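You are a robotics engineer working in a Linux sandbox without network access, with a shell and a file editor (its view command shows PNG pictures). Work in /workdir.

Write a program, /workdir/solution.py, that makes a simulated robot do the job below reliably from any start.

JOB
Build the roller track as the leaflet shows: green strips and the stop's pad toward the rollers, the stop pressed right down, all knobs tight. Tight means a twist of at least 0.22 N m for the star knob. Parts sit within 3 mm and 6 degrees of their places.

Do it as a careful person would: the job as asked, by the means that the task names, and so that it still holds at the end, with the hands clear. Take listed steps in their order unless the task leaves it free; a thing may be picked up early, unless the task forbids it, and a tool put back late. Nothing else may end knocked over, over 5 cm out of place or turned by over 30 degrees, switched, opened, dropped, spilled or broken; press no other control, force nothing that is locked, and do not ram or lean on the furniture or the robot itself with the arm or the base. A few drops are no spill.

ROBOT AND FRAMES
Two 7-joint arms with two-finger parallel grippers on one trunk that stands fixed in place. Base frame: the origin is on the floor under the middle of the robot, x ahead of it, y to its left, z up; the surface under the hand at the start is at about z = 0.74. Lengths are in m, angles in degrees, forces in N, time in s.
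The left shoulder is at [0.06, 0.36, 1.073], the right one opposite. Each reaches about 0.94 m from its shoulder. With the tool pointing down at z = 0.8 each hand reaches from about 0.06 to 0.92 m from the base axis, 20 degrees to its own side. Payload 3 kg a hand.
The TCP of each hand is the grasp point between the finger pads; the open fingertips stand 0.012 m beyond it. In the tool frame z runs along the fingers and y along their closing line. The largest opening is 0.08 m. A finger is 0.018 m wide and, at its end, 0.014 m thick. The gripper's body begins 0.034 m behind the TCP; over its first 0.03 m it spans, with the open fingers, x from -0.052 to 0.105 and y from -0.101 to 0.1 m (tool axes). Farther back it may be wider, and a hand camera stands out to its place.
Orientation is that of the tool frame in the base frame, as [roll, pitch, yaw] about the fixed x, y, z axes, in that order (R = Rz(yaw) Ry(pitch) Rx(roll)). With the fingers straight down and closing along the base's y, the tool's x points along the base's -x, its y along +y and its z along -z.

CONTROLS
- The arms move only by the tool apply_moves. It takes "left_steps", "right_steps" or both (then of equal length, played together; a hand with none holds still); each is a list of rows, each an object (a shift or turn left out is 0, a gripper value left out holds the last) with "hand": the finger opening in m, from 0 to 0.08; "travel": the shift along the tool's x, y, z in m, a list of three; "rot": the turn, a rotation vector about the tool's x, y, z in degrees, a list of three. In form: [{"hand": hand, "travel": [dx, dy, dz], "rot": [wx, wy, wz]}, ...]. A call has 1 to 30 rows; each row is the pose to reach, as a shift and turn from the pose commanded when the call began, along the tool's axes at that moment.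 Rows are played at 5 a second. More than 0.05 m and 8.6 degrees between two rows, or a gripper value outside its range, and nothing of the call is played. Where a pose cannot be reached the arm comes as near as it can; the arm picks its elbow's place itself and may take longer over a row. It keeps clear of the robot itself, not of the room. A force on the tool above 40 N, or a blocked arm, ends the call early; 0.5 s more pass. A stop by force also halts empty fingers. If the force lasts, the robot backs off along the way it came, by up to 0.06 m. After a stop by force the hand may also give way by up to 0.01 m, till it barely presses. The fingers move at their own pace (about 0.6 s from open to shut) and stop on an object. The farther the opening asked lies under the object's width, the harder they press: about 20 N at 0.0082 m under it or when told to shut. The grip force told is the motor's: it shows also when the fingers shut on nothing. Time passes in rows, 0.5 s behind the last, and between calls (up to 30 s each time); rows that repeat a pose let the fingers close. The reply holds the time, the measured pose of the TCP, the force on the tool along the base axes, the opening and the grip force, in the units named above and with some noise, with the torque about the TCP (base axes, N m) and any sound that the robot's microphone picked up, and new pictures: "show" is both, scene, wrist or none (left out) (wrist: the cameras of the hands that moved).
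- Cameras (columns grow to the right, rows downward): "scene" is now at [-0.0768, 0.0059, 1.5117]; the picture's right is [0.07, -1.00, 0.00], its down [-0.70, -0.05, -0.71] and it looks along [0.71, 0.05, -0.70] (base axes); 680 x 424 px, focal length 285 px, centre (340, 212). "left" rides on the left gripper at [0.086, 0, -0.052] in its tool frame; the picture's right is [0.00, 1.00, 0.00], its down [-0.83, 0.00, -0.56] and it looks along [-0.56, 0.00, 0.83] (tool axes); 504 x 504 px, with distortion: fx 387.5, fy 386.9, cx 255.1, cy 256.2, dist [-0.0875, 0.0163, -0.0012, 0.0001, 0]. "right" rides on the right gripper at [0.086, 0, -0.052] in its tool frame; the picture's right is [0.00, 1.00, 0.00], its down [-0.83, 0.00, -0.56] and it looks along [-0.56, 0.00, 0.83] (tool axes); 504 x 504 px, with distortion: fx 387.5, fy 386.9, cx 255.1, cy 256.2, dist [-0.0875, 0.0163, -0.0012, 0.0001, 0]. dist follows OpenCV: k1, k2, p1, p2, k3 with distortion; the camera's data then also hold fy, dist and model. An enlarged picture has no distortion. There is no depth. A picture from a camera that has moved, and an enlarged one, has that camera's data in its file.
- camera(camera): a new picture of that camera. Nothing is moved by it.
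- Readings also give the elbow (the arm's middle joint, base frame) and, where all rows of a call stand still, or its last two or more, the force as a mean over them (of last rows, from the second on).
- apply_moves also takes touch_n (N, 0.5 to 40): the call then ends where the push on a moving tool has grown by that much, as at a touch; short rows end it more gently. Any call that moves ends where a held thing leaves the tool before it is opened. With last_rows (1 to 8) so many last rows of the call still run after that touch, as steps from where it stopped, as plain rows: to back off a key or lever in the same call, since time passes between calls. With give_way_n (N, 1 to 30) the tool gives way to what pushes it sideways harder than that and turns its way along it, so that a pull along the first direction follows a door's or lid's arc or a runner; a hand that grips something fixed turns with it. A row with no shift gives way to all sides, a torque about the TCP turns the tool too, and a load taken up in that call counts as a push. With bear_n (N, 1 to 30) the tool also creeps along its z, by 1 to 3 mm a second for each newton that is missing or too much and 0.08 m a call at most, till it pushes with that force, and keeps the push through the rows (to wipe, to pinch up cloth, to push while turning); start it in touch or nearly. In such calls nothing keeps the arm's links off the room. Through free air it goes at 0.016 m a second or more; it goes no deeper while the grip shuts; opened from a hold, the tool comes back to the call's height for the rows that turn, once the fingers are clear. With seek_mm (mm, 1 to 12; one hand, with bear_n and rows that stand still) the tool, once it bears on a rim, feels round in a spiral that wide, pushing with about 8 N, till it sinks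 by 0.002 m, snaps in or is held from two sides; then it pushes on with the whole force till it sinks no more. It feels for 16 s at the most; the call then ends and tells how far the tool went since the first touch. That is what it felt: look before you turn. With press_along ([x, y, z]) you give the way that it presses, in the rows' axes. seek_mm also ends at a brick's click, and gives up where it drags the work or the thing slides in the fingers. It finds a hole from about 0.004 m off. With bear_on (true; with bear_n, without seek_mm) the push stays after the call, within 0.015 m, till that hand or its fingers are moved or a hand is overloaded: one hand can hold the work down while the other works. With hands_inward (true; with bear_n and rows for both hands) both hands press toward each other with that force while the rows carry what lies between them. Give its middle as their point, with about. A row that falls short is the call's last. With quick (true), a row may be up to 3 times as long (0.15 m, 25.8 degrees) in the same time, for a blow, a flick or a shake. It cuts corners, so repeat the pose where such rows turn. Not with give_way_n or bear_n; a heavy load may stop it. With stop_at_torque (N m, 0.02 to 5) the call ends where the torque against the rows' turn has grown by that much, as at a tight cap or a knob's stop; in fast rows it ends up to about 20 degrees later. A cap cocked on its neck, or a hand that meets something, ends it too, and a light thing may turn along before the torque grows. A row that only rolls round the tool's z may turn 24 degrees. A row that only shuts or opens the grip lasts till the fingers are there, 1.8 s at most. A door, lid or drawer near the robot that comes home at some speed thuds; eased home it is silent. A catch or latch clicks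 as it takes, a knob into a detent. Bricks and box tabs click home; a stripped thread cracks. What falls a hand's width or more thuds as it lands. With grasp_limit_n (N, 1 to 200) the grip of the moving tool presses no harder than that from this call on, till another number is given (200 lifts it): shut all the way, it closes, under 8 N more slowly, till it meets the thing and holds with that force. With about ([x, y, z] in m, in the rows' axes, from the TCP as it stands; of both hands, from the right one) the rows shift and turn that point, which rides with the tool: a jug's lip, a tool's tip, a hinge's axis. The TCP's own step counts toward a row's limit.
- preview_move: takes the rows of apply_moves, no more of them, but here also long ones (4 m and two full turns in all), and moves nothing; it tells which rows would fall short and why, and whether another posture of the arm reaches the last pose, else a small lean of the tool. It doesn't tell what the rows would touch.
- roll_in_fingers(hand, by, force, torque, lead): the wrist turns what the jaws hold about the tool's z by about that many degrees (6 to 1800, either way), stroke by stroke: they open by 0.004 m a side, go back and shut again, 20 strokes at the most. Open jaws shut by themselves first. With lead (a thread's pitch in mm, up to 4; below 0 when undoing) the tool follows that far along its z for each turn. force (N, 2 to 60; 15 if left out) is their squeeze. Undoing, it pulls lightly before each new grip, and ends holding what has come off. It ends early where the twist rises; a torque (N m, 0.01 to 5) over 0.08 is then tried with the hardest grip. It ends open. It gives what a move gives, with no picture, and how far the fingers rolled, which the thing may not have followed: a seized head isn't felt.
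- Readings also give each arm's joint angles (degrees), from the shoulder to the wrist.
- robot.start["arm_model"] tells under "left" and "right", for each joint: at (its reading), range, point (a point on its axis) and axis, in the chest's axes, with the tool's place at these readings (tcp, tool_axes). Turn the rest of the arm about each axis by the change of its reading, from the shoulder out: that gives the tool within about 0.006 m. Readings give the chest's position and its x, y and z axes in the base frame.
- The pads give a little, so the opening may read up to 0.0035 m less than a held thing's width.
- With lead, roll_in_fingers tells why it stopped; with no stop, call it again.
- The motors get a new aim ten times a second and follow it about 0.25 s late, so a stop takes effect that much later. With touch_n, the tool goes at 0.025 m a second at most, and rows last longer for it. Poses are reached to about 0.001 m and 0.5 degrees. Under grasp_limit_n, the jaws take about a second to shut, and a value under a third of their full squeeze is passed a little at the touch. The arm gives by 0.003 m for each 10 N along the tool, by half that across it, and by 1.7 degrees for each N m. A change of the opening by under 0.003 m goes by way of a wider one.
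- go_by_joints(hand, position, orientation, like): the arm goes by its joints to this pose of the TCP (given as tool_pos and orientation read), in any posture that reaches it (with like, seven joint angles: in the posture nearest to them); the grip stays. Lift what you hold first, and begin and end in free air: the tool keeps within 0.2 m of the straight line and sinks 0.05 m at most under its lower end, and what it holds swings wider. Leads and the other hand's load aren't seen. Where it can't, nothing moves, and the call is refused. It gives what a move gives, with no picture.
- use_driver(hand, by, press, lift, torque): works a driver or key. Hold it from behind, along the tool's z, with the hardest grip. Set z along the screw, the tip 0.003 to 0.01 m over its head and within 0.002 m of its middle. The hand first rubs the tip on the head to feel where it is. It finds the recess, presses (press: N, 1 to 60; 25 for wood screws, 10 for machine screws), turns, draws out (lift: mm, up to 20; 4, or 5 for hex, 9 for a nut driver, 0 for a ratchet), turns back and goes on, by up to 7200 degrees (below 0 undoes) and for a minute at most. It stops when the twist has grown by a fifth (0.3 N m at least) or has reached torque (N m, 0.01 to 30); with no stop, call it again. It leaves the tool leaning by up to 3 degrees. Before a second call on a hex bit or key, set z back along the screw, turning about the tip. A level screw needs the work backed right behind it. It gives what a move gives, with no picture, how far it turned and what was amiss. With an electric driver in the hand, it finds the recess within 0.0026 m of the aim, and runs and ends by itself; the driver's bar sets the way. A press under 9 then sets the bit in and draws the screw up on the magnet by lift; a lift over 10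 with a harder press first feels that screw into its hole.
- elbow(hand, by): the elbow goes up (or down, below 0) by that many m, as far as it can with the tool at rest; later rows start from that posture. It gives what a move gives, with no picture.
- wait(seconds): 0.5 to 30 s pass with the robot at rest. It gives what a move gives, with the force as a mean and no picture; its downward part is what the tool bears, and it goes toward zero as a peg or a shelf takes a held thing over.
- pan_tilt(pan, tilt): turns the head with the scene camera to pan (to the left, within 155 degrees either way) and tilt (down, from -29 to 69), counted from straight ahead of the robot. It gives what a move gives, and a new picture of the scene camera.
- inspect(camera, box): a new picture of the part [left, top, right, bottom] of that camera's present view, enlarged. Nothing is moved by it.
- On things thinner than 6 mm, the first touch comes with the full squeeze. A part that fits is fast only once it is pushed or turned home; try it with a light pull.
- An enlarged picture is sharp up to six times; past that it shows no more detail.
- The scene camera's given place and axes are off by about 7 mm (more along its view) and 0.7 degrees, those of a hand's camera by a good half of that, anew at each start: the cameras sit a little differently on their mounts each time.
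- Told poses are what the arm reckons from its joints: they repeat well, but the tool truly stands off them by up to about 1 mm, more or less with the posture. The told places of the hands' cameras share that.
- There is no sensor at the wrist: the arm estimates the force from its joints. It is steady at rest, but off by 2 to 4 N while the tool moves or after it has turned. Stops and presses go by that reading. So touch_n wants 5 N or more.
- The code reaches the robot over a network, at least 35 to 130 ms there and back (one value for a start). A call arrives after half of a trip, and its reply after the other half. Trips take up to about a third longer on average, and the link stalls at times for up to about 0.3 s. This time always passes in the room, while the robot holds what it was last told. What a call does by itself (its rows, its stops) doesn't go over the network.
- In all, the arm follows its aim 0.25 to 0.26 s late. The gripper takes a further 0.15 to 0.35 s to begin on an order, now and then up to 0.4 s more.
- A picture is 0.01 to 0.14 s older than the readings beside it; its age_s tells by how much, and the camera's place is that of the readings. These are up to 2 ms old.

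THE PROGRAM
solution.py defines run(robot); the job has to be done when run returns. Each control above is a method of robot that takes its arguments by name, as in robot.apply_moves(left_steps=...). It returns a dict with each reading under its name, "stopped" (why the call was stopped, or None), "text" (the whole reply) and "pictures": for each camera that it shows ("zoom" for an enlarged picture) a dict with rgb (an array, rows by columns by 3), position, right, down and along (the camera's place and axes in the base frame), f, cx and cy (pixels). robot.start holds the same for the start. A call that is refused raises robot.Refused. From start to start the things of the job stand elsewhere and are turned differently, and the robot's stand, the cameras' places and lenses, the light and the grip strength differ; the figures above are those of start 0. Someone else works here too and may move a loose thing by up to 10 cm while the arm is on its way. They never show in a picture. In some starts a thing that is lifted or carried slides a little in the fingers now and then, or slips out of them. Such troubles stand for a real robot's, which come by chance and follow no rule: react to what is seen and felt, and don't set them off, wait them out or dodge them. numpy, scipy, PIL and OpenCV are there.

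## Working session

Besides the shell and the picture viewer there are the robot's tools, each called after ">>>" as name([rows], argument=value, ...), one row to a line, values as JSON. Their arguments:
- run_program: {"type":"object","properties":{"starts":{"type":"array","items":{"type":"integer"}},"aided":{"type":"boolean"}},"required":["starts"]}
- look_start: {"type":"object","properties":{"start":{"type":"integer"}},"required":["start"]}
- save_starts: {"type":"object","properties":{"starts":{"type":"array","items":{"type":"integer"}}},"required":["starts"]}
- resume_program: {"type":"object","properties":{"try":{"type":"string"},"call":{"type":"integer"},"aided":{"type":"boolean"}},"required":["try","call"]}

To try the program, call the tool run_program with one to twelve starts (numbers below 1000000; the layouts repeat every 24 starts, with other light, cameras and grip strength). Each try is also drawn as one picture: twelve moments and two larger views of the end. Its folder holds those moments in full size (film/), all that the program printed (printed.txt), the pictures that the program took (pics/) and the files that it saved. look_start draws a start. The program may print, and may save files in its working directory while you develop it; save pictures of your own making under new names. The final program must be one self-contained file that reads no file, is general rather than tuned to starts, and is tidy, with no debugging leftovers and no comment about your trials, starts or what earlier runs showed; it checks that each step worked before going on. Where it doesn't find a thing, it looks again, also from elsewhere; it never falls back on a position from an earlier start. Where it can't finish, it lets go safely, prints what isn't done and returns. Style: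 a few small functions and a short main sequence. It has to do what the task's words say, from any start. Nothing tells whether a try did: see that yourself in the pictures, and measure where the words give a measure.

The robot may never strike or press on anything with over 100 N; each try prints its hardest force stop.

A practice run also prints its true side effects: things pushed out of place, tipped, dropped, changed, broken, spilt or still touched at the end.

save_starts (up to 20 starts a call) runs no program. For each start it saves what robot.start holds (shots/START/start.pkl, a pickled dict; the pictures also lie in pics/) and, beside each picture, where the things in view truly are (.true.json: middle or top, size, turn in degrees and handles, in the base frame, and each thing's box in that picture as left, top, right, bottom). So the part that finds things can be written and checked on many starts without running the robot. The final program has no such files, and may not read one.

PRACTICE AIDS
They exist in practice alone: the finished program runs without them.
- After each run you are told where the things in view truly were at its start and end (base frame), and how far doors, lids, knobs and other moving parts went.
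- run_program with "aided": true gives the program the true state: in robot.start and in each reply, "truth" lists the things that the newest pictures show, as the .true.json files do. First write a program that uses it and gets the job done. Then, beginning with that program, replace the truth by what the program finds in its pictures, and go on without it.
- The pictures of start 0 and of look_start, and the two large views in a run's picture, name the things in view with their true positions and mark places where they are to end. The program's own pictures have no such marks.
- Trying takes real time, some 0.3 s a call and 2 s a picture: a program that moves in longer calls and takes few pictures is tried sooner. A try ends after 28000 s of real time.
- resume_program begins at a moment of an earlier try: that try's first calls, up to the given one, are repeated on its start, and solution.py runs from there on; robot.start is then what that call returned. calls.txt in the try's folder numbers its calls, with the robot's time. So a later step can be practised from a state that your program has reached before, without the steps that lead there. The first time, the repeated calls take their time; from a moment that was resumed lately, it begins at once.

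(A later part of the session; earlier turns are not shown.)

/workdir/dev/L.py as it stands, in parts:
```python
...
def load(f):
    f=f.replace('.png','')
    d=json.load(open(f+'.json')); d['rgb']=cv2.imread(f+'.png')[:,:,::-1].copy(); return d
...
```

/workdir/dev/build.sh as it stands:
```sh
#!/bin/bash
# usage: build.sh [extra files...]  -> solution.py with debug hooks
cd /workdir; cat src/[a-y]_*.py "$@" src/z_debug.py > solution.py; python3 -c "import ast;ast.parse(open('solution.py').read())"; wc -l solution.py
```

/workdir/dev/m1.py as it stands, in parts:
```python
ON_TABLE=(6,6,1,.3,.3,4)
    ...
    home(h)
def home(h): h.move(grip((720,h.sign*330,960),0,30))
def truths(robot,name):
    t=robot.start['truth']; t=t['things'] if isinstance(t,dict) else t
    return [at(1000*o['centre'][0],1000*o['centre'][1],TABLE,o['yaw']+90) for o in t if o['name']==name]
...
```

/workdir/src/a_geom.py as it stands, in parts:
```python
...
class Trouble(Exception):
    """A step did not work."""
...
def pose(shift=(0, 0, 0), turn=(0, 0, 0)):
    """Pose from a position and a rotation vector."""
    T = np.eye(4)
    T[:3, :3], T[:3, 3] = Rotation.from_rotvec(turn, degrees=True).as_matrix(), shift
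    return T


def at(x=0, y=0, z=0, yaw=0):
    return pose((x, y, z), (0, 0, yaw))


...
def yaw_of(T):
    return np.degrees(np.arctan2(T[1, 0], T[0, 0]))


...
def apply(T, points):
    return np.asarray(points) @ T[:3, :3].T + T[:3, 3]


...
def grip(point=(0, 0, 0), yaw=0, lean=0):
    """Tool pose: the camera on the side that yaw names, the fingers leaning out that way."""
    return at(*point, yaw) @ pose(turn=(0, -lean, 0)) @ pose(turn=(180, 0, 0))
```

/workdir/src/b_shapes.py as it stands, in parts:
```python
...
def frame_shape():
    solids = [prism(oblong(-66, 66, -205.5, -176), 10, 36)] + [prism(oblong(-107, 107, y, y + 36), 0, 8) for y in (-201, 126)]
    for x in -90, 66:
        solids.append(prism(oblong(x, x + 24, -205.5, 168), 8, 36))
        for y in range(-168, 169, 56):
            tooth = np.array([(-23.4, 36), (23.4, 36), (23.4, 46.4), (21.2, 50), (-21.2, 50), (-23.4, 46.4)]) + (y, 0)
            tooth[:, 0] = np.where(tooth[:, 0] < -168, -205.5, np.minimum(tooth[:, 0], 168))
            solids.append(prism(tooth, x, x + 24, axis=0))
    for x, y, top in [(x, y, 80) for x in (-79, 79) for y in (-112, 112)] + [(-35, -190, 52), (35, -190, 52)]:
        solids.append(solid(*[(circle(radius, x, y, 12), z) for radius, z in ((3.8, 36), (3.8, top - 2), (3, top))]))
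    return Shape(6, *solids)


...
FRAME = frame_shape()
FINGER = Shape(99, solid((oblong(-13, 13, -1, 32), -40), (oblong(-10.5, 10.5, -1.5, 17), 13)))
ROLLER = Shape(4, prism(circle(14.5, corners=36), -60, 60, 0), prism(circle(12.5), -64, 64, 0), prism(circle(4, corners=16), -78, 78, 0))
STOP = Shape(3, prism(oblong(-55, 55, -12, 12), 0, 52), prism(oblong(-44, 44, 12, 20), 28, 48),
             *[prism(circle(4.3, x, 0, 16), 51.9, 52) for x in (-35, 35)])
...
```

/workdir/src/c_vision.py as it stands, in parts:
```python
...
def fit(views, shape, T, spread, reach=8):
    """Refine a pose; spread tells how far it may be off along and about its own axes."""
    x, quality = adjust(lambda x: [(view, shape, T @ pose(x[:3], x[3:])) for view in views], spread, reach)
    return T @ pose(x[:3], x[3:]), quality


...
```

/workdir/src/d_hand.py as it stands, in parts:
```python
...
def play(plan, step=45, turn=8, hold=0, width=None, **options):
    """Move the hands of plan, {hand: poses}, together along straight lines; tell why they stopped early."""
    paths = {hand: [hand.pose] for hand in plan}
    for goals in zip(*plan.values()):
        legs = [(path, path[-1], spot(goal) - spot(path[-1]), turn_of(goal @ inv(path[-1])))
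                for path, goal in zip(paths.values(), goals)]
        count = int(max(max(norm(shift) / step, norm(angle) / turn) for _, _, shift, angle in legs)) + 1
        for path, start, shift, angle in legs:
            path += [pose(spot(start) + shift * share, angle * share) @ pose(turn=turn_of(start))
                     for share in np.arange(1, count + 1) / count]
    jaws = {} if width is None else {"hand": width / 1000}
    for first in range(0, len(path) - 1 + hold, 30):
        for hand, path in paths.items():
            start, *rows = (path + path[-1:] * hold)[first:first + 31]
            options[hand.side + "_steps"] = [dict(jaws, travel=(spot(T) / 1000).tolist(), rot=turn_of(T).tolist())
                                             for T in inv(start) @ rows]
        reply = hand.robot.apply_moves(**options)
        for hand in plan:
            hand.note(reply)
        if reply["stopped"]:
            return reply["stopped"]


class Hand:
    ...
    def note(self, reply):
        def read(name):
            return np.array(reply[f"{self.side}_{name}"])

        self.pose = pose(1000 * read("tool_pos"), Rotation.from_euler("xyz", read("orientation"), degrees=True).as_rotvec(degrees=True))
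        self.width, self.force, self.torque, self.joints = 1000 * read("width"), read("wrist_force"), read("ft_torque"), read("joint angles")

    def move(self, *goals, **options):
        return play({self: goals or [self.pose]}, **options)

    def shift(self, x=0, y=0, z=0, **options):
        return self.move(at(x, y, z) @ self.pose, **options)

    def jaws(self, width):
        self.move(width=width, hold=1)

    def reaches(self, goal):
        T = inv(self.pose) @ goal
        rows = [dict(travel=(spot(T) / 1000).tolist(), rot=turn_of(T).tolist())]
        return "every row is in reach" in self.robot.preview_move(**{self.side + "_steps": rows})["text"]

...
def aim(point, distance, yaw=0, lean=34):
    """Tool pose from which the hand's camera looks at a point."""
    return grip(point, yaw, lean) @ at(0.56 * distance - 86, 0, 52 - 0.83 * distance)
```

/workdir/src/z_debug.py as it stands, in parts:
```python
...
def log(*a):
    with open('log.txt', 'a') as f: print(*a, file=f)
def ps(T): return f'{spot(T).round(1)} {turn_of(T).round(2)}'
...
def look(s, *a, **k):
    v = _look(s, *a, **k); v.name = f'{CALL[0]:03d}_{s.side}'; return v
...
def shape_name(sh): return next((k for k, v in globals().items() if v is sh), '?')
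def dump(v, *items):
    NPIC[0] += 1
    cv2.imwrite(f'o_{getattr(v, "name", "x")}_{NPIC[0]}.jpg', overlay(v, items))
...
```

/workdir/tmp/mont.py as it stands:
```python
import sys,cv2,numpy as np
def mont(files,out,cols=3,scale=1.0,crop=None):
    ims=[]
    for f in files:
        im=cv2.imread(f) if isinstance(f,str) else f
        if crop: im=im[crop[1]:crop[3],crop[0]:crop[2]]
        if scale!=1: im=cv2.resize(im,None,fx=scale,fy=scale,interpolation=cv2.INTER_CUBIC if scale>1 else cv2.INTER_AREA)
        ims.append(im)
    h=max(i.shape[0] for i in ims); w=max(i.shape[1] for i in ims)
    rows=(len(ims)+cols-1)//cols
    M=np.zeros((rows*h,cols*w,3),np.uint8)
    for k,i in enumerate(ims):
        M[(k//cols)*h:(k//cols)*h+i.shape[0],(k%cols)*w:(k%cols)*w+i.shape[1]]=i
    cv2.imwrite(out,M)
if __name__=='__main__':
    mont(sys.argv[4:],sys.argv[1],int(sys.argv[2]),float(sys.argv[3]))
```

View /workdir/tmp/a.png

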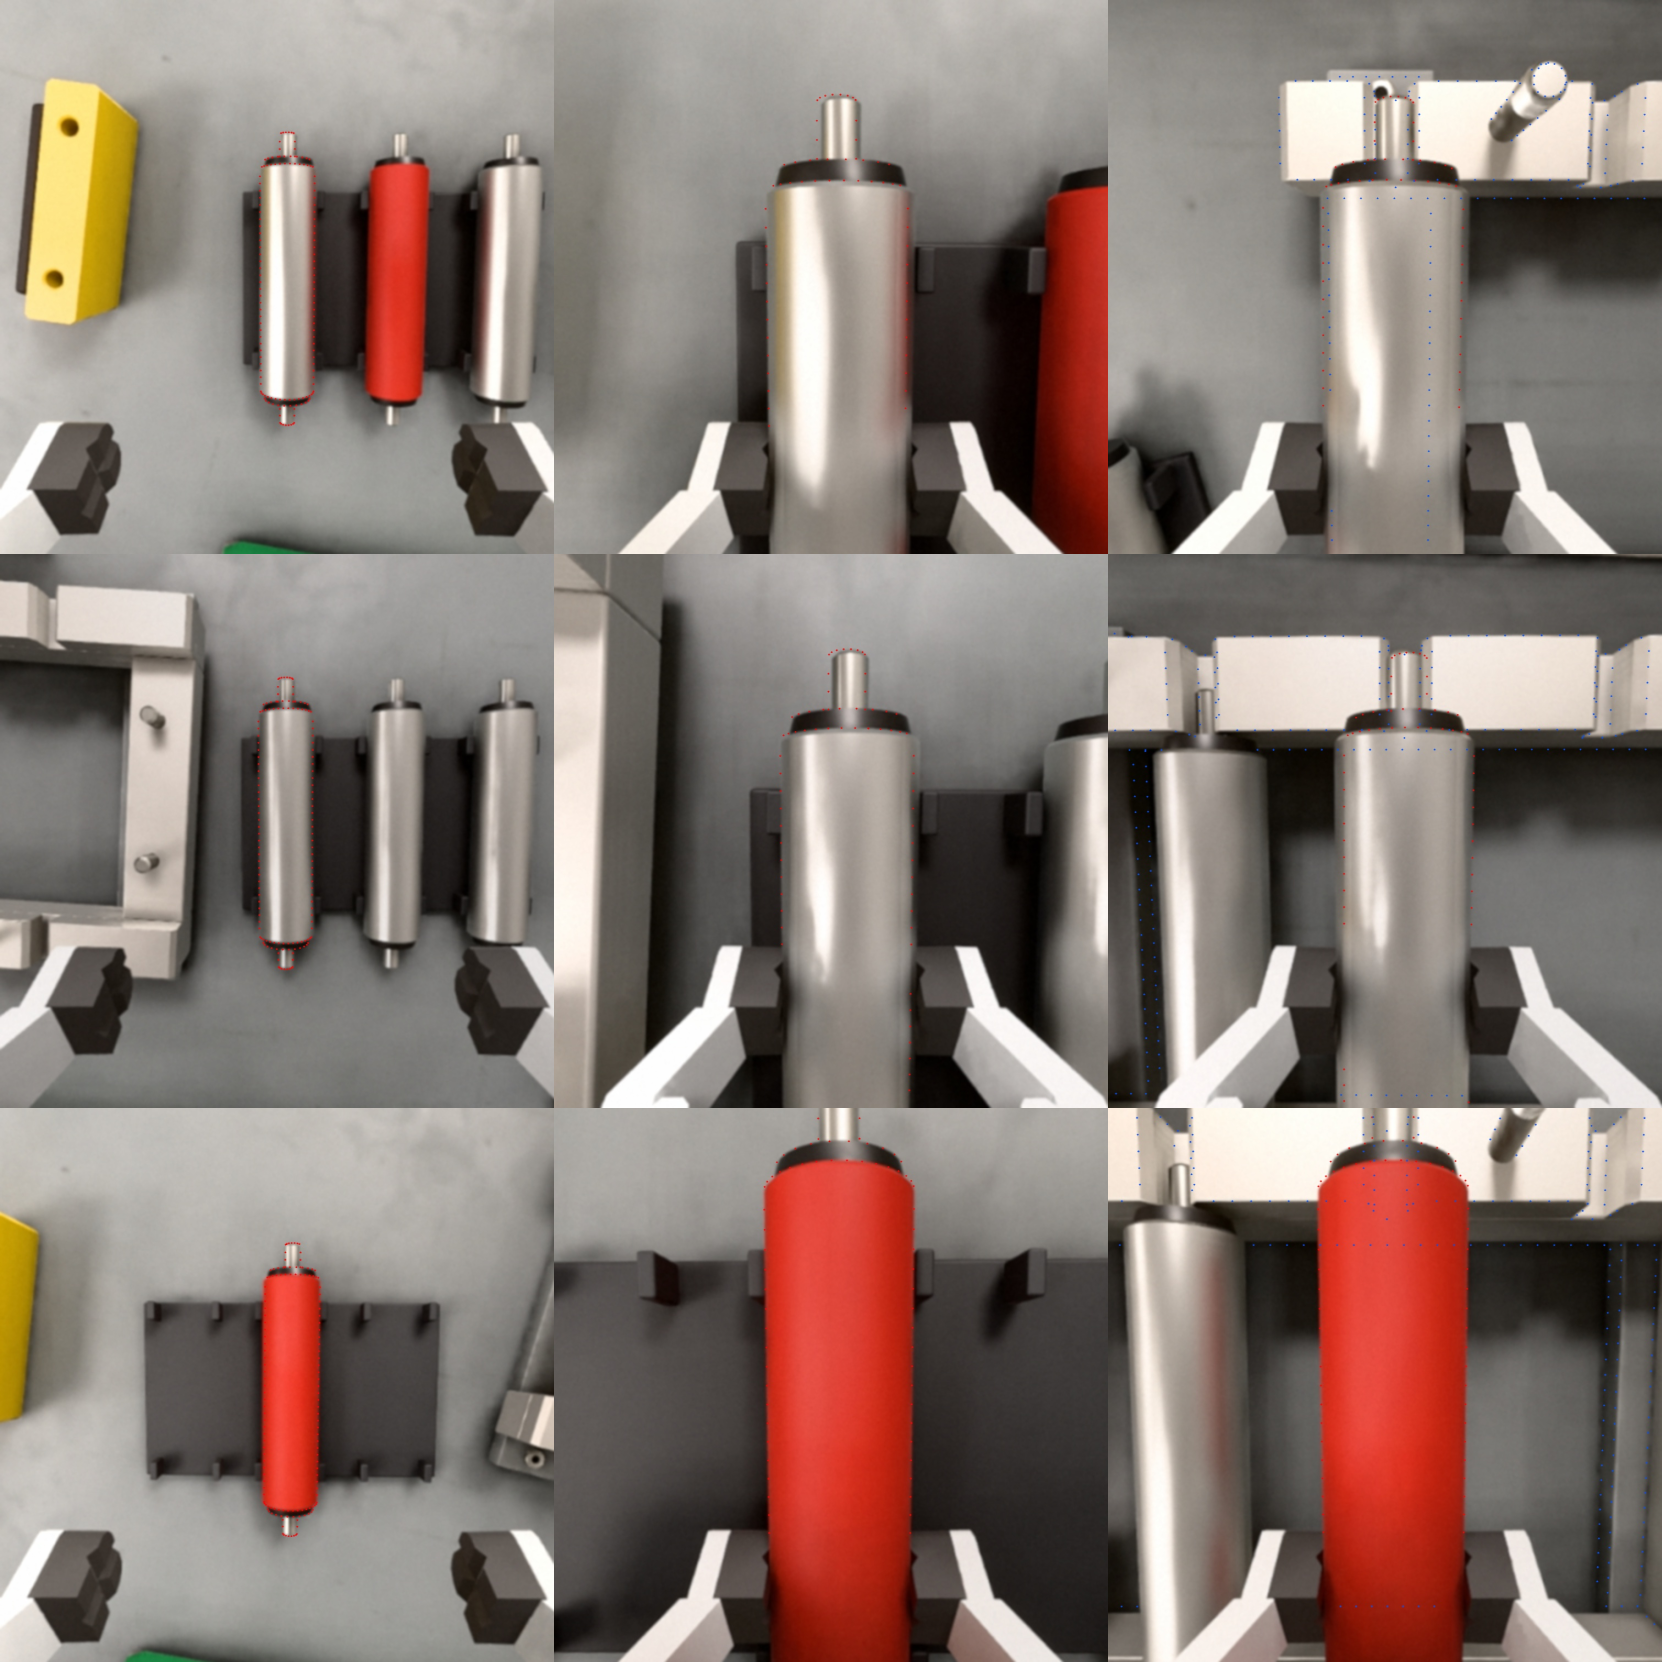

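```bash
cd /workdir && grep -oE ' w [0-9.]+ (19|20|21)[0-9.]*' runs/008_start0/log.txt | cut -d' ' -f3 | sort | uniq -c | tr '\n' ';'
sed -i 's/prism(circle(12.5), -64, 64, 0), prism(circle(4, corners=16), -78, 78, 0)/prism(circle(12.4), -64, 64, 0), prism(circle(3.5, corners=16), -77.7, 77.7, 0)/; s/oblong(-107, 107/oblong(-108, 108/' src/b_shapes.py
python3 - <<'E'
import pickle
c=pickle.load(open('runs/008_start0/cal.pkl','rb'))
s=open('dev/m1.py').read()
head=s[:s.index('def truths')]+'CAL='+repr([[m.round(6).tolist() for m in h] for h in c])+'''
def setup(robot):
    L,R=Hand(robot,'left'),Hand(robot,'right')
    for h,c in zip((L,R),CAL): h.frame,h.mount=map(np.array,c)
    return L,R
def rollers(h): return [(ROLLER,h.frame@at(0,y,40)) for y in range(-140,141,56)]
def see(h,sh,T,spread=ON_TABLE,cover=(),reach=10):
    v=h.look(cover); T1,q=fit([v],sh,T,spread,reach); dump(v,(sh,T1)); log('see',shape_name(sh),ps(T1),'delta',ps(inv(T)@T1),round(q,2)); return T1
def both(h,sh,T,spread,cover=()):
    v=h.look(); T1,q=fit([v],sh,T,spread,12); log('in hand',ps(inv(T)@T1),round(q,2)); dump(v,(sh,T1))
    v.cover+=list(cover)+[(sh,T1)]; F,q=fit([v],FRAME,h.frame,(1.5,1.5,1.5,.1,.1,.1),8); log('frame',ps(inv(h.frame)@F),round(q,2),'part in frame',ps(inv(F)@T1)); dump(v,(FRAME,F))
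    return T1,F
'''
open('dev/h0.py','w').write(head)
E
cat > dev/m2.py <<'E'
def run(robot):
    L,R=setup(robot)
    h=L; T=at(723,462,740,7)
    h.move(aim(apply(T,(0,0,40)),200,7,30),width=80,hold=1); T=see(h,STOP,T)
    G=grip(apply(T,(0,4,42)),yaw_of(T),20)
    h.move(at(z=45)@G,width=55); h.move(G,step=10,touch_n=10); h.jaws(0); held=inv(h.pose)@T
    h.shift(z=110,step=25); S=h.frame@at(-79,0,50,-90)
    h.move(at(z=60)@S@inv(held),step=30); h.move(at(z=10)@S@inv(held),step=15,hold=1)
    T,F=both(h,STOP,h.pose@held,(3,2,2,1,3,1),rollers(h))
    h.shift(z=-14,step=4,touch_n=7); h.jaws(55); h.shift(z=60); home(h)
    h=R; T=h.frame@at(-79,0,50,-90)
    h.move(aim(apply(T,(0,0,40)),180,-90,10),width=80,hold=1); T=see(h,STOP,T)
    G=grip(apply(T,(0,4,42)),yaw_of(T),0)
    h.move(at(z=45)@G,width=55); h.move(G,step=10,touch_n=10); h.jaws(0); held=inv(h.pose)@T
    h.shift(z=50,step=25); S=h.frame@at(0,-190,36)
    h.move(at(z=60)@S@inv(held),step=30); h.move(at(z=22)@S@inv(held),step=10,hold=1)
    T,F=both(h,STOP,h.pose@held,(3,2,2,1,3,1),rollers(h)); held=inv(h.pose)@T
    S=F@at(0,-190,36)
    for z in (20,18):
        h.move(at(z=z)@S@inv(held),hold=1); log('now',ps(inv(F)@h.pose@held))
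    h.shift(z=-20,step=2,touch_n=7); log('now',ps(inv(F)@h.pose@held))
    both(h,STOP,h.pose@held,(3,2,2,1,3,1),rollers(h))
    for f in (10,20,30):
        h.move(hold=10,bear_n=f); log('now',ps(inv(F)@h.pose@held)); log(h.r['text'][:300])
        both(h,STOP,h.pose@held,(3,2,2,1,3,1),rollers(h))
E
dev/build.sh dev/h0.py dev/m2.py
```

```text
     36 29.2;420 solution.py
```

>>> resume_program(try="008_start0", call=109, aided=true)

```text
start 0: the program ran to its end; ended at 215 s after 34 calls; force stops 0; side effects: rt stop is still touched; picture: runs/009_start0/film.png
truly, at the start (base frame, m): steel roller middle [0.714, 0.352, 0.76], turned -75.0 degrees; steel roller middle [0.743, 0.24, 0.76], turned -75.0 degrees; steel roller middle [0.813, -0.245, 0.76], turned -86.0 degrees; steel roller middle [0.817, -0.303, 0.76], turned -86.0 degrees; brake roller middle [0.729, 0.296, 0.76], turned -75.0 degrees; steel roller middle [0.82, -0.361, 0.76], turned -86.0 degrees; guide rail middle [0.554, 0.192, 0.75], turned -85.0 degrees; guide rail middle [0.606, -0.182, 0.75], turned -92.0 degrees; star knob middle [0.702, -0.508, 0.751], turned -118.0 degrees; star knob middle [0.66, -0.434, 0.751], turned -118.0 degrees; star knob middle [0.783, -0.434, 0.751], turned -103.0 degrees; star knob middle [0.901, -0.448, 0.751], turned -125.0 degrees; end stop middle [0.723, 0.467, 0.766], turned -83.0 degrees; roller cradle middle [0.729, 0.296, 0.749], turned -75.0 degrees; roller cradle middle [0.817, -0.303, 0.749], turned -86.0 degrees
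truly, at the end (base frame, m): steel roller middle [0.827, 0.152, 0.78], turned -90.0 degrees; steel roller middle [0.828, 0.096, 0.78], turned -90.0 degrees; steel roller middle [0.826, 0.04, 0.78], turned -90.0 degrees; steel roller middle [0.827, -0.016, 0.78], turned -90.0 degrees; brake roller middle [0.829, -0.072, 0.78], turned -90.0 degrees; steel roller middle [0.827, -0.128, 0.78], turned -90.0 degrees; guide rail middle [0.554, 0.192, 0.75], turned -85.0 degrees; guide rail middle [0.606, -0.182, 0.75], turned -92.0 degrees; star knob middle [0.66, -0.434, 0.751], turned -118.0 degrees; star knob middle [0.901, -0.448, 0.751], turned -125.0 degrees; end stop middle [0.789, -0.173, 0.824], turned -89.0 degrees; roller cradle middle [0.817, -0.302, 0.749], turned -86.0 degrees; roller cradle middle [0.729, 0.295, 0.749], turned -75.0 degrees; leaflet middle [1.064, 0.1, 0.873], turned -93.0 degrees
```

```bash
cd /workdir && cut -c1-230 runs/009_start0/log.txt | tail -42; python3 tmp/mont.py tmp/a.png 3 0.5 $(ls runs/009_start0/o_* | sed -n '1,6p')
```

```text
now [   1.4 -189.8   52.2] [-0.11 -0.28  0.1 ]
in hand [-0.   0.7  1. ] [ 0.08 -3.18 -1.28] 0.26
frame [ 0.4  0.5 -0.7] [0.01 0.01 0.02] 0.65 part in frame [   1.4 -189.3   53.1] [-0.03 -3.47 -1.18]
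  #29 r 208.0 [ 829.4 -172.4  832.8] yaw 0.7 lean 0.9 F [1.7 0.9 8.6] M [-0.13  0.05  0.04] w 32.0 20.1 q [   0   68   28   51  -28   65 -157]  
now [   2.1 -189.8   51.4] [-0.21 -0.18  0.1 ]
time: 208.0
left_tool_pos: [0.7205, 0.3303, 0.9599]
left_orientation: [179.8, -30.1, 0.0]
left_wrist_force: [0.1, 0.9, 0.1]
left_mean force: [0.42, 0.72, 0.31]
left_ft_torque: [-0.33, -0.07, 0.03]
left_width: 0.0549
left_grip_force: 0.1
left_joint angles: [-69.3, 74.1, 87.2, 115.9, -100.6, 60.5, -12
in hand [-1.9  0.8  1.4] [-0.21 -2.23 -1.08] 0.3
frame [ 0.2  0.6 -0.9] [0.01 0.01 0.02] 0.64 part in frame [   0.5 -189.3   52.8] [-0.42 -2.42 -0.97]
  #31 r 211.2 [ 832.9 -172.3  818.6] yaw 0.6 lean 1.3 F [11.7  1.1 13.6] M [-0.24 -0.05  0.12] w 32.0 20.0 q [   0   70   27   49  -28   65 -158]  
now [   5.9 -189.6   37.2] [-0.11 -0.58  0.  ]
time: 211.2
left_tool_pos: [0.7207, 0.3302, 0.9598]
left_orientation: [179.8, -30.1, 0.0]
left_wrist_force: [-0.6, 1.0, -0.3]
left_mean force: [-0.05, 0.79, -0.27]
left_ft_torque: [-0.23, -0.08, -0.03]
left_width: 0.0549
left_grip_force: 0.0
left_joint angles: [-69.2, 74.1, 87.2, 115.9, -100.6, 60.5
in hand [ 1.9  0.8 -0.2] [-0.46 -0.96 -1.52] 0.31
frame [ 0.4  0.5 -0.8] [0.01 0.   0.02] 0.67 part in frame [   8. -189.   37.] [-0.55 -1.54 -1.52]
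  #33 r 214.4 [ 833.  -172.3  814.4] yaw 0.5 lean 1.3 F [ 4.2  0.  27.7] M [-0.37  0.38  0.13] w 32.0 20.2 q [   1   71   27   48  -28   65 -158]  
now [   6.  -189.7   33. ] [-0.21 -0.58 -0.1 ]
time: 214.4
left_tool_pos: [0.7202, 0.3306, 0.9602]
left_orientation: [179.8, -30.1, 0.0]
left_wrist_force: [-0.4, 1.3, -0.3]
left_mean force: [-0.14, 1.34, -0.49]
left_ft_torque: [-0.2, -0.26, 0.15]
left_width: 0.0549
left_grip_force: 0.1
left_joint angles: [-69.3, 74.0, 87.2, 115.9, -100.6, 60.5, 
in hand [ 0.8  1.2 -0.1] [-0.19 -1.59 -1.28] 0.32
frame [ 0.4  0.6 -0.6] [0.01 0.01 0.01] 0.63 part in frame [   7.  -188.7   32.7] [-0.39 -2.18 -1.37]
```

View /workdir/tmp/a.png

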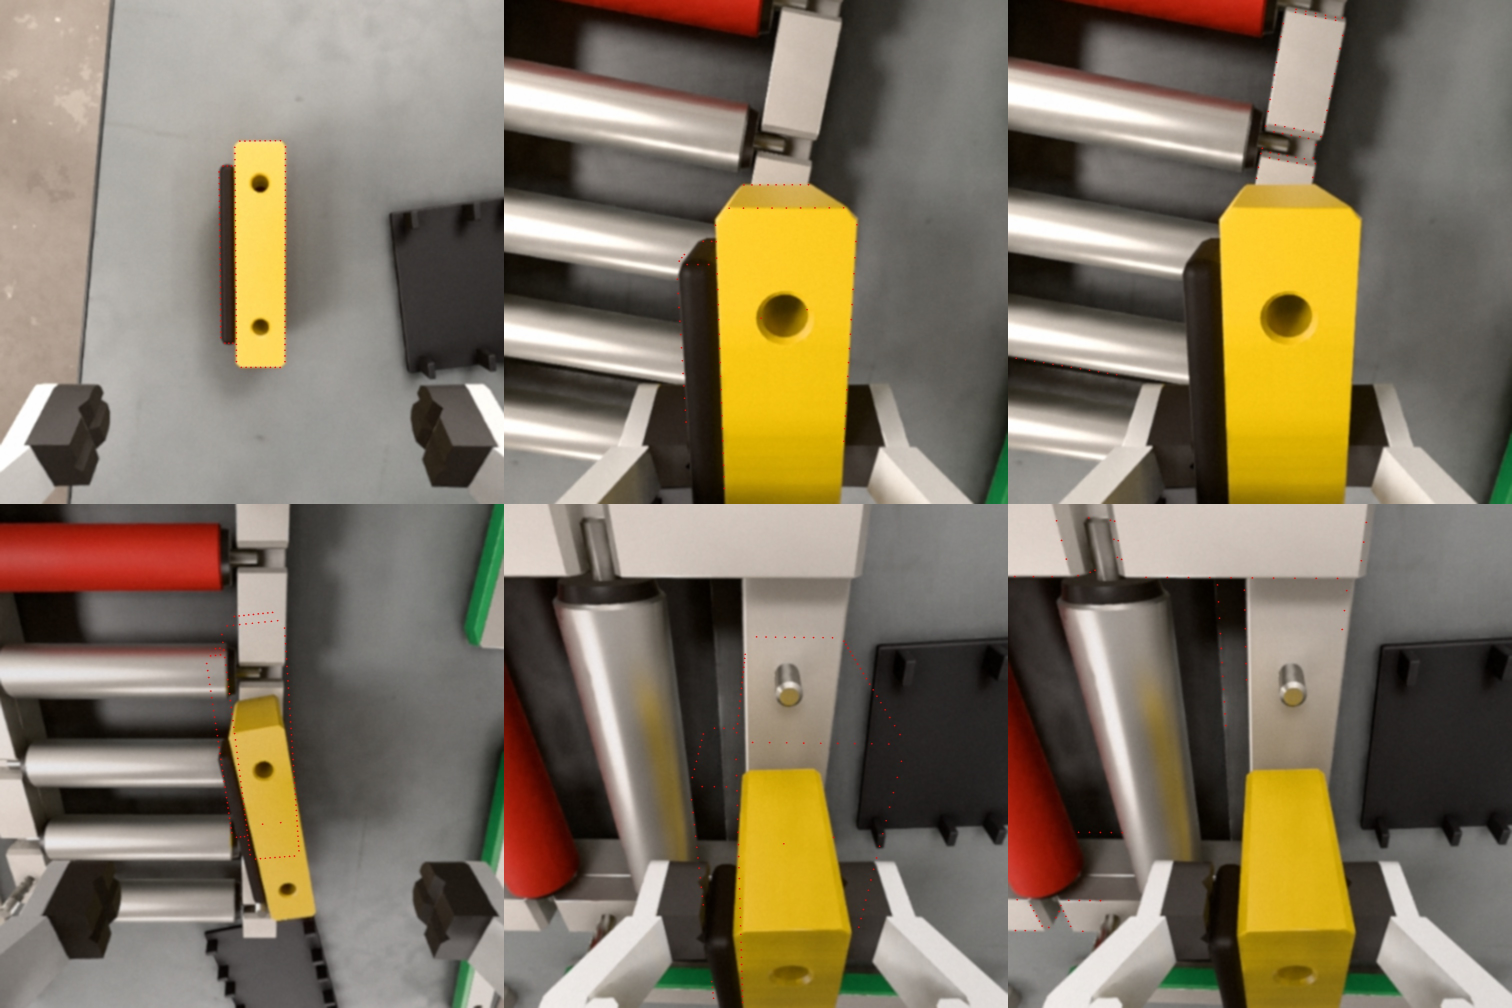

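```bash
cd /workdir && cut -c1-330 runs/009_start0/log.txt | head -22; grep ' l ' runs/008_start0/log.txt | grep -oE '#[0-9]+|\[[ 0-9.-]+\] yaw [0-9.-]+ lean [0-9.]+|q \[[^]]*\]' | paste - - - | awk 'NR<9 || NR%3==0'; python3 - <<'E'
import pickle
s=pickle.load(open('/workdir/shots/0/start.pkl','rb'))
import json
print(json.dumps(s['arm_model'])[:3000]); print([k for k in s])
E
```

```text
  #1 l 162.8 [722.2 330.3 961.4] yaw -0.0 lean 30.0 F [-2.  -0.1 -1.2] M [ 0.1  -0.13 -0.02] w 38.2 0.0 q [ -32   23   32  120  -43   14 -145]  
  #2 r 163.9 [ 720.8 -328.3  961. ] yaw 0.0 lean 30.0 F [-0.7  0.3 -1.1] M [-0.03 -0.18 -0.14] w 38.2 0.0 q [ -26   21   26  121  -38   12 -148]  
  #3 l 165.6 [688.3 458.  892.2] yaw 6.7 lean 30.1 F [-1.2 -1.5 -0.5] M [ 0.19 -0.16  0.27] w 80.1 0.0 q [ -33   26   18  123  -53    3 -140]  
see STOP [723.  461.4 740. ] [-0.01 -0.    7.03] delta [-0.1 -0.6 -0. ] [-0.01 -0.    0.03] 1.0
  #5 l 166.8 [722.5 465.1 828.2] yaw 6.9 lean 20.0 F [-2.4  0.8 -1.6] M [-0.14 -0.18  0.09] w 55.1 0.0 q [ -37   40   26  110  -45   17 -152]  
  #6 l 169.3 [722.5 465.2 780.7] yaw 7.3 lean 19.6 F [-0.2 -0.7  0.6] M [ 0.1  -0.14 -0.02] w 55.1 0.1 q [ -33   46   20  108  -48   14 -147]  
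  #7 l 170.7 [722.5 465.2 780.8] yaw 7.3 lean 19.6 F [-1.1 -1.1  2.7] M [-0.01  0.06 -0.12] w 32.0 20.2 q [ -33   46   20  108  -48   14 -147]  
  #8 l 172.3 [721.8 465.3 890.7] yaw 7.2 lean 19.7 F [ 0.9 -1.2 -1.3] M [ 0.02 -0.1  -0.07] w 32.0 20.3 q [ -42   33   33  113  -39   23 -155]  
  #9 l 176.2 [748.   58.8 889.4] yaw -79.1 lean 19.7 F [ 2.3 -1.5 -0.4] M [ 0.34  0.24 -0.09] w 32.0 19.9 q [ -29   96   94   81  -87   76 -208]  {'left hand out of reach, approached as far as the arm can': 'row 15 (row 15: joint 7 at its end (1 is at the shoulder); short by 0.02 m and 4.0 degrees)'}
  #10 l 177.0 [746.5  52.1 885. ] yaw -79.7 lean 19.2 F [ 0.5 -1.9 -1. ] M [ 0.43  0.15 -0.06] w 32.0 20.1 q [ -28   98   96   80  -91   78 -209]  {'left hand out of reach, approached as far as the arm can': 'row 1 (row 1: joint 2, 7 at its end (1 is at the shoulder); short by 0.007 m and 2.0 degrees)'}
in hand [ 1.4 -1.1 -0.1] [0.03 0.15 0.42] 0.75
frame [ 0.5  0.7 -1. ] [-0.02  0.   -0.01] 0.93 part in frame [-84.2  39.1 104.8] [  0.62   0.29 -79.54]
  #12 l 178.8 [745.1  52.6 871.2] yaw -79.7 lean 19.3 F [-0.1  0.8 -1.1] M [-0.28 -0.05 -0.16] w 32.0 20.3 q [ -28   97   94   80  -89   75 -209]  
  #13 l 180.2 [745.1  52.6 871.2] yaw -79.7 lean 19.3 F [0.1 0.4 0.2] M [-0.28  0.02 -0.18] w 54.9 0.0 q [ -28   97   94   80  -89   75 -209]  
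  #14 l 181.4 [745.5  52.6 930.9] yaw -79.7 lean 19.3 F [ 0.8  0.3 -0.6] M [-0.3   0.13 -0.07] w 54.9 0.1 q [ -28   89   92   80  -80   75 -208]  
  #15 l 184.3 [720.5 330.4 959.4] yaw 0.2 lean 30.1 F [ 1.  -0.5 -1.2] M [ 0.04 -0.08  0.03] w 54.9 0.0 q [ -69   74   87  116 -101   61 -127]  
  #16 r 188.5 [749.   13.3 928.2] yaw -90.0 lean 10.2 F [-0.4 -0.2 -1.9] M [-0.17 -0.03 -0.05] w 79.6 0.0 q [ 26  66  14  36 -21  85 -55]  
see STOP [748.3   8.5 789.8] [  0.02   0.24 -84.6 ] delta [ 4.3 -0.6 -0. ] [0.   0.01 5.7 ] 0.24
  #18 r 190.5 [752.    9.7 876. ] yaw -84.6 lean 0.4 F [-0.3  0.5  0.3] M [-0.07 -0.02 -0.07] w 54.6 0.1 q [ 18  61  19  54 -18  68 -61]  
  #19 r 192.9 [752.6   9.5 832.1] yaw -84.6 lean 0.1 F [-0.4 -0.5 -0.4] M [-0.09  0.07  0.07] w 54.6 0.0 q [ 18  64  18  55 -18  63 -61]  
  #20 r 194.3 [752.7   9.5 832.1] yaw -84.5 lean 0.1 F [-1.1 -1.3 -1. ] M [-0.09  0.1   0.07] w 32.8 20.2 q [ 18  64  18  55 -18  63 -61]  
  #21 r 195.8 [752.4   8.6 882.4] yaw -84.6 lean 0.2 F [ 0.5 -0.3 -3.4] M [-0.13  0.1  -0.09] w 32.5 19.8 q [ 18  60  19  56 -18  67 -61]  
#1	q [ -1  -5   3 131   0  54   2]	#3
q [ -4  -9  -1 125   0  64  -5]	#13	[722.8  41.6 981.6] yaw 165.3 lean 0.1
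q [18 39 11 75 -8 67 15]	#15	[800.2 109.8 948.4] yaw 90.1 lean 0.3
q [  8  55  21  54 -17  74 -65]	#17	[809.6  60.1 960.8] yaw 19.6 lean 20.1
q [  10   50   23   66  -38   56 -118]	#19	[787.9 102.  902.6] yaw -19.8 lean 45.0
q [   6   44    7   92  -74   -2 -116]	#21	[720.7 329.2 958.7] yaw -0.1 lean 30.4
q [ -32   23   32  120  -44   13 -144]	#22	[682.2 344.2 901.9] yaw 15.0 lean 30.0
q [ -15   22   12  124  -64   11 -109]	#24	[712.1 351.6 805.7] yaw 15.1 lean 29.8
q [ -8  38   3 111 -79   7 -94]	#25	[712.1 351.3 761.5] yaw 15.1 lean 29.8
q [ -14   31   11  116  -68   10 -106]	#29	[824.5 150.2 862.6] yaw 0.2 lean 30.2
q [  -2   58   21   80  -58   23 -124]	#33	[824.5 151.  781.7] yaw 0.4 lean 29.6
q [  -4   51   24   84  -54   27 -128]	#36	[711.5 231.5 902.3] yaw 15.1 lean 29.8
q [  1  48   6 100 -76  13 -89]	#40	[742.  237.7 766.3] yaw 15.2 lean 30.0
q [   2   54   24   78  -55   30 -125]	#44	[826.   94.1 816.8] yaw 0.6 lean 30.0
q [   5   64   19   72  -58   25 -121]	#48	[825.9  94.9 786.5] yaw 0.6 lean 30.1
q [ -33   23   33  120  -44   14 -145]	#80	[698.1 288.  901.9] yaw 15.0 lean 30.2
q [ -3  44   5 107 -90  10 -79]	#84	[706.3 288.3 762.3] yaw 14.7 lean 29.8
q [  19   68   25   52  -54   45 -122]	#88	[803.3 -73.3 814.3] yaw 0.5 lean 30.0
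q [  22   79   23   44  -54   40 -122]	#92	[804.8 -72.6 782.8] yaw 0.5 lean 29.9
q [ -32   23   32  120  -43   14 -145]		
{"left": {"at": [-0.86, -4.86, 3.13, 130.72, 0.32, 54.14, 1.92], "range": [[-164.0, 164.0], [-99.0, 99.0], [-164.0, 164.0], [6.0, 174.0], [-164.0, 164.0], [-33.0, 179.0], [-209.0, 119.0]], "point": [[0.06, 0.36, 0.0], [0.06, 0.36, 0.0], [0.0332, 0.3596, 0.3149], [0.1154, 0.3563, 0.3218], [0.4746, 0.3429, 0.1637], [0.4746, 0.3429, 0.1637], [0.5626, 0.3397, 0.0567]], "axis": [[0.0, 0.0, -1.0], [-0.0151, 0.9999, 0.0], [0.0847, 0.0013, -0.9964], [0.0394, 0.9992, 0.0046], [-0.8099, 0.0292, 0.5858], [0.0361, 0.9994, 0.0001], [0.0, -0.0001, 1.0]], "slides": [false, false, false, false, false, false, false], "tcp": [0.5626, 0.3397, -0.0433], "tool_axes": [[-1.0, 0.0027, 0.0], [0.0027, 1.0, 0.0001], [0.0, 0.0001, -1.0]]}, "right": {"at": [5.22, 4.08, 2.46, 110.33, -0.18, 65.57, 7.8], "range": [[-164.0, 164.0], [-99.0, 99.0], [-164.0, 164.0], [6.0, 174.0], [-164.0, 164.0], [-33.0, 179.0], [-209.0, 119.0]], "point": [[0.06, -0.36, 0.0], [0.06, -0.36, 0.0], [0.0824, -0.358, 0.3152], [0.1639, -0.347, 0.3093], [0.5442, -0.2955, 0.2258], [0.5442, -0.2955, 0.2258], [0.6315, -0.2836, 0.1188]], "axis": [[0.0, 0.0, 1.0], [-0.091, 0.9958, 0.0], [0.0708, 0.0065, 0.9975], [-0.1335, 0.991, 0.003], [0.9023, 0.1228, -0.4132], [-0.1348, 0.9909, 0.0002], [0.0004, 0.0003, -1.0]], "slides": [false, false, false, false, false, false, false], "tcp": [0.6315, -0.2835, 0.0188], "tool_axes": [[-1.0, 0.001, -0.0004], [0.001, 1.0, 0.0003], [0.0004, 0.0003, -1.0]]}}
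['stopped', 'text', 'time', 'left_tool_pos', 'left_orientation', 'left_wrist_force', 'left_ft_torque', 'left_width', 'left_grip_force', 'left_joint angles', 'left_elbow', 'right_tool_pos', 'right_orientation', 'right_wrist_force', 'right_ft_torque', 'right_width', 'right_grip_force', 'right_joint angles', 'right_elbow', 'chest position', 'chest axes', 'head pan, tilt', 'pictures', 'arm_model']
```

```bash
cd /workdir && python3 - <<'E'
s=open('src/d_hand.py').read()
s=s.replace('''        if reply["stopped"]:
''','''        if any("out of reach" in key for key in reply):
            raise Trouble("a pose is out of reach")
        if reply["stopped"]:
''')
s=s.replace('''    def reaches(self''','''    def rest(self):
        """Go to the hand's own side, in a posture with every joint far from its ends."""
        self.note(self.robot.go_by_joints(hand=self.side, position=[0.62, 0.4 * self.sign, 1.0],
                                          orientation=[180, 0, 90 * self.sign], like=[-4, 8, 0, 122, 0, 50, -94]))

    def reaches(self''')
open('src/d_hand.py','w').write(s)
s=open('dev/h0.py').read()
s=s.replace("def home(h): h.move(grip((720,h.sign*330,960),0,30))","def home(h):\n    if h.pose[2,3]<940: h.shift(z=950-h.pose[2,3])\n    h.rest()")
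open('dev/h0.py','w').write(s)
s=open('dev/m2.py').read()
s=s.replace("    h=L; T=","    home(L); home(R)\n    h=L; T=").replace("200,7,30)","200,187,10)").replace("yaw_of(T),20)","yaw_of(T)+180,-10)").replace("; log(h.r['text'][:300])","")
open('dev/m2.py','w').write(s)
E
dev/build.sh dev/h0.py dev/m2.py
```

```text
430 solution.py
```

>>> resume_program(try="008_start0", call=109, aided=true)

```text
start 0: the program ran to its end; ended at 221 s after 37 calls; force stops 0; side effects: rt stop is still touched; picture: runs/010_start0/film.png
truly, at the start (base frame, m): steel roller middle [0.714, 0.352, 0.76], turned -75.0 degrees; steel roller middle [0.743, 0.24, 0.76], turned -75.0 degrees; steel roller middle [0.813, -0.245, 0.76], turned -86.0 degrees; steel roller middle [0.817, -0.303, 0.76], turned -86.0 degrees; brake roller middle [0.729, 0.296, 0.76], turned -75.0 degrees; steel roller middle [0.82, -0.361, 0.76], turned -86.0 degrees; guide rail middle [0.554, 0.192, 0.75], turned -85.0 degrees; guide rail middle [0.606, -0.182, 0.75], turned -92.0 degrees; star knob middle [0.702, -0.508, 0.751], turned -118.0 degrees; star knob middle [0.66, -0.434, 0.751], turned -118.0 degrees; star knob middle [0.783, -0.434, 0.751], turned -103.0 degrees; star knob middle [0.901, -0.448, 0.751], turned -125.0 degrees; end stop middle [0.723, 0.467, 0.766], turned -83.0 degrees; roller cradle middle [0.729, 0.296, 0.749], turned -75.0 degrees; roller cradle middle [0.817, -0.303, 0.749], turned -86.0 degrees
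truly, at the end (base frame, m): steel roller middle [0.827, 0.152, 0.78], turned -90.0 degrees; steel roller middle [0.828, 0.096, 0.78], turned -90.0 degrees; steel roller middle [0.826, 0.04, 0.78], turned -90.0 degrees; steel roller middle [0.827, -0.016, 0.78], turned -90.0 degrees; brake roller middle [0.829, -0.072, 0.78], turned -90.0 degrees; steel roller middle [0.827, -0.128, 0.78], turned -90.0 degrees; guide rail middle [0.554, 0.192, 0.75], turned -85.0 degrees; guide rail middle [0.606, -0.182, 0.75], turned -92.0 degrees; star knob middle [0.66, -0.434, 0.751], turned -118.0 degrees; star knob middle [0.901, -0.448, 0.751], turned -125.0 degrees; end stop middle [0.827, -0.174, 0.802], turned -90.0 degrees; roller cradle middle [0.817, -0.302, 0.749], turned -86.0 degrees; roller cradle middle [0.729, 0.295, 0.749], turned -75.0 degrees; leaflet middle [1.064, 0.1, 0.873], turned -93.0 degrees
```

```bash
cd /workdir && cut -c1-200 runs/010_start0/log.txt | awk 'NR<6 || /^[a-z]/ || NR>28'; python3 tmp/mont.py tmp/a.png 3 0.5 $(ls runs/010_start0/o_* | sed -n '1,2p;4,5p;7p;13p')
```

```text
  #1 l 162.8 [722.2 330.3 961.4] yaw -0.0 lean 30.0 F [-2.  -0.1 -1.2] M [ 0.1  -0.13 -0.02] w 38.2 0.0 q [ -32   23   32  120  -43   14 -145]  
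  #2 r 163.9 [ 720.8 -328.3  961. ] yaw 0.0 lean 30.0 F [-0.7  0.3 -1.1] M [-0.03 -0.17 -0.15] w 38.2 0.0 q [ -26   21   26  121  -38   12 -148]  
  #3 l 165.9 [619.8 399.9 999.9] yaw 90.2 lean 0.2 F [ 1.6 -1.6 -1. ] M [ 0.1   0.32 -0.27] w 38.2 0.0 q [ -5   7   1 121   0  52 -94]  
  #4 r 168.8 [ 620.7 -399.9 1000.1] yaw -89.8 lean 0.2 F [-0.4  1.1 -0.6] M [-0.25 -0.07 -0.06] w 38.2 0.1 q [ -6   7   2 121   0  52 -94]  
  #5 l 172.2 [717.8 460.9 896.1] yaw -173.3 lean 9.9 F [ 0.8 -0.4  2.3] M [-0.11  0.84 -0.25] w 80.1 0.1 q [  0  38 -10  89   7  64  -6]  
see STOP [723.5 461.2 739.9] [-0.02  0.03  7.09] delta [ 0.4 -0.9 -0.1] [-0.02  0.03  0.09] 0.96
in hand [ 3.8 -1.3  0.8] [ 0.03 -1.21  0.16] 0.59
frame [-0.4  0.   0.1] [-0.   -0.    0.01] 1.0 part in frame [-80.5  -3.5  61.1] [ -0.94  -0.57 -90.07]
see STOP [747.3  10.7 789.8] [ -0.04   0.2  -90.38] delta [ 2.1 -1.6 -0.1] [-0.   -0.04 -0.08] 0.94
in hand [ 0.8  0.1 -1. ] [-0.36 -0.38 -0.24] 0.64
frame [ 0.2  0.6 -1. ] [0.01 0.   0.02] 0.71 part in frame [   0.2 -190.1   57.7] [-0.17 -0.53  0.05]
  #28 r 208.3 [ 828.  -173.4  836.7] yaw -0.1 lean 0.8 F [-1.   0.7  0.2] M [0.08 0.03 0.06] w 32.0 20.1 q [   2   67   23   50  -23   67 -159]  
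now [   0.2 -190.1   55.5] [-0.17 -0.03  0.05]
  #29 r 209.3 [ 828.  -173.2  835.2] yaw -0.1 lean 0.8 F [-0.9  1.4 -0.6] M [ 0.14 -0.04  0.06] w 32.0 20.4 q [   2   67   23   50  -23   67 -159]  
now [   0.2 -189.9   54. ] [-0.17 -0.03  0.05]
  #30 r 211.1 [ 828.1 -173.8  831.8] yaw -0.1 lean 0.6 F [-1.1 -1.4  0.6] M [-0.2   0.06 -0.09] w 32.0 20.4 q [   2   68   23   49  -23   67 -159] stopped in row 6 (right hand): the force on the tool 
now [   0.4 -190.6   50.7] [-0.27 -0.13  0.05]
in hand [-0.2  0.1  0.6] [-0.11  0.14 -0.05] 0.65
frame [ 0.4  0.6 -0.6] [0.01 0.   0.02] 0.72 part in frame [   0.  -190.5   50.8] [-0.38  0.01 -0.01]
  #32 r 214.3 [ 828.2 -174.   824.1] yaw -0.1 lean 0.6 F [ 0.1 -3.5  4.3] M [-0.25  0.16  0.1 ] w 32.0 20.5 q [   2   69   23   49  -23   67 -159]  
now [   0.4 -191.    43. ] [-0.47 -0.03  0.05]
in hand [-1.5  0.3  0.8] [ 0.36  0.19 -0.07] 0.79
frame [ 0.4  0.4 -0.7] [0.01 0.01 0.02] 0.59 part in frame [  -1.2 -190.5   43.4] [-0.12  0.16 -0.02]
  #34 r 217.4 [ 828.  -173.9  817.7] yaw -0.1 lean 0.2 F [-12.4  -5.7  18.9] M [-0.36  0.14  0.19] w 32.0 20.1 q [   3   69   23   49  -23   66 -159]  {'heard': 'snap'}
now [   0.6 -190.9   36.6] [-0.57 -0.43  0.05]
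in hand [-0.1 -0.1  0.6] [-0.2   0.05 -0.15] 0.66
frame [ 0.3  0.5 -0.7] [0.01 0.01 0.01] 0.6 part in frame [   0.4 -191.    36.9] [-0.77 -0.39 -0.08]
  #36 r 220.6 [ 830.9 -174.1  807.1] yaw -0.0 lean 0.3 F [-3.1 -3.5 23.3] M [-0.33  0.1   0.  ] w 32.0 20.0 q [   3   71   22   47  -23   65 -159]  
now [   3.9 -191.2   26. ] [-0.57 -0.93  0.15]
in hand [0.8 1.6 0.4] [-0.23  0.8  -0.16] 0.28
frame [ 0.5  0.5 -1. ] [0.01 0.01 0.01] 0.54 part in frame [   4.4 -189.5   26.4] [-0.8  -0.14 -0.01]
```

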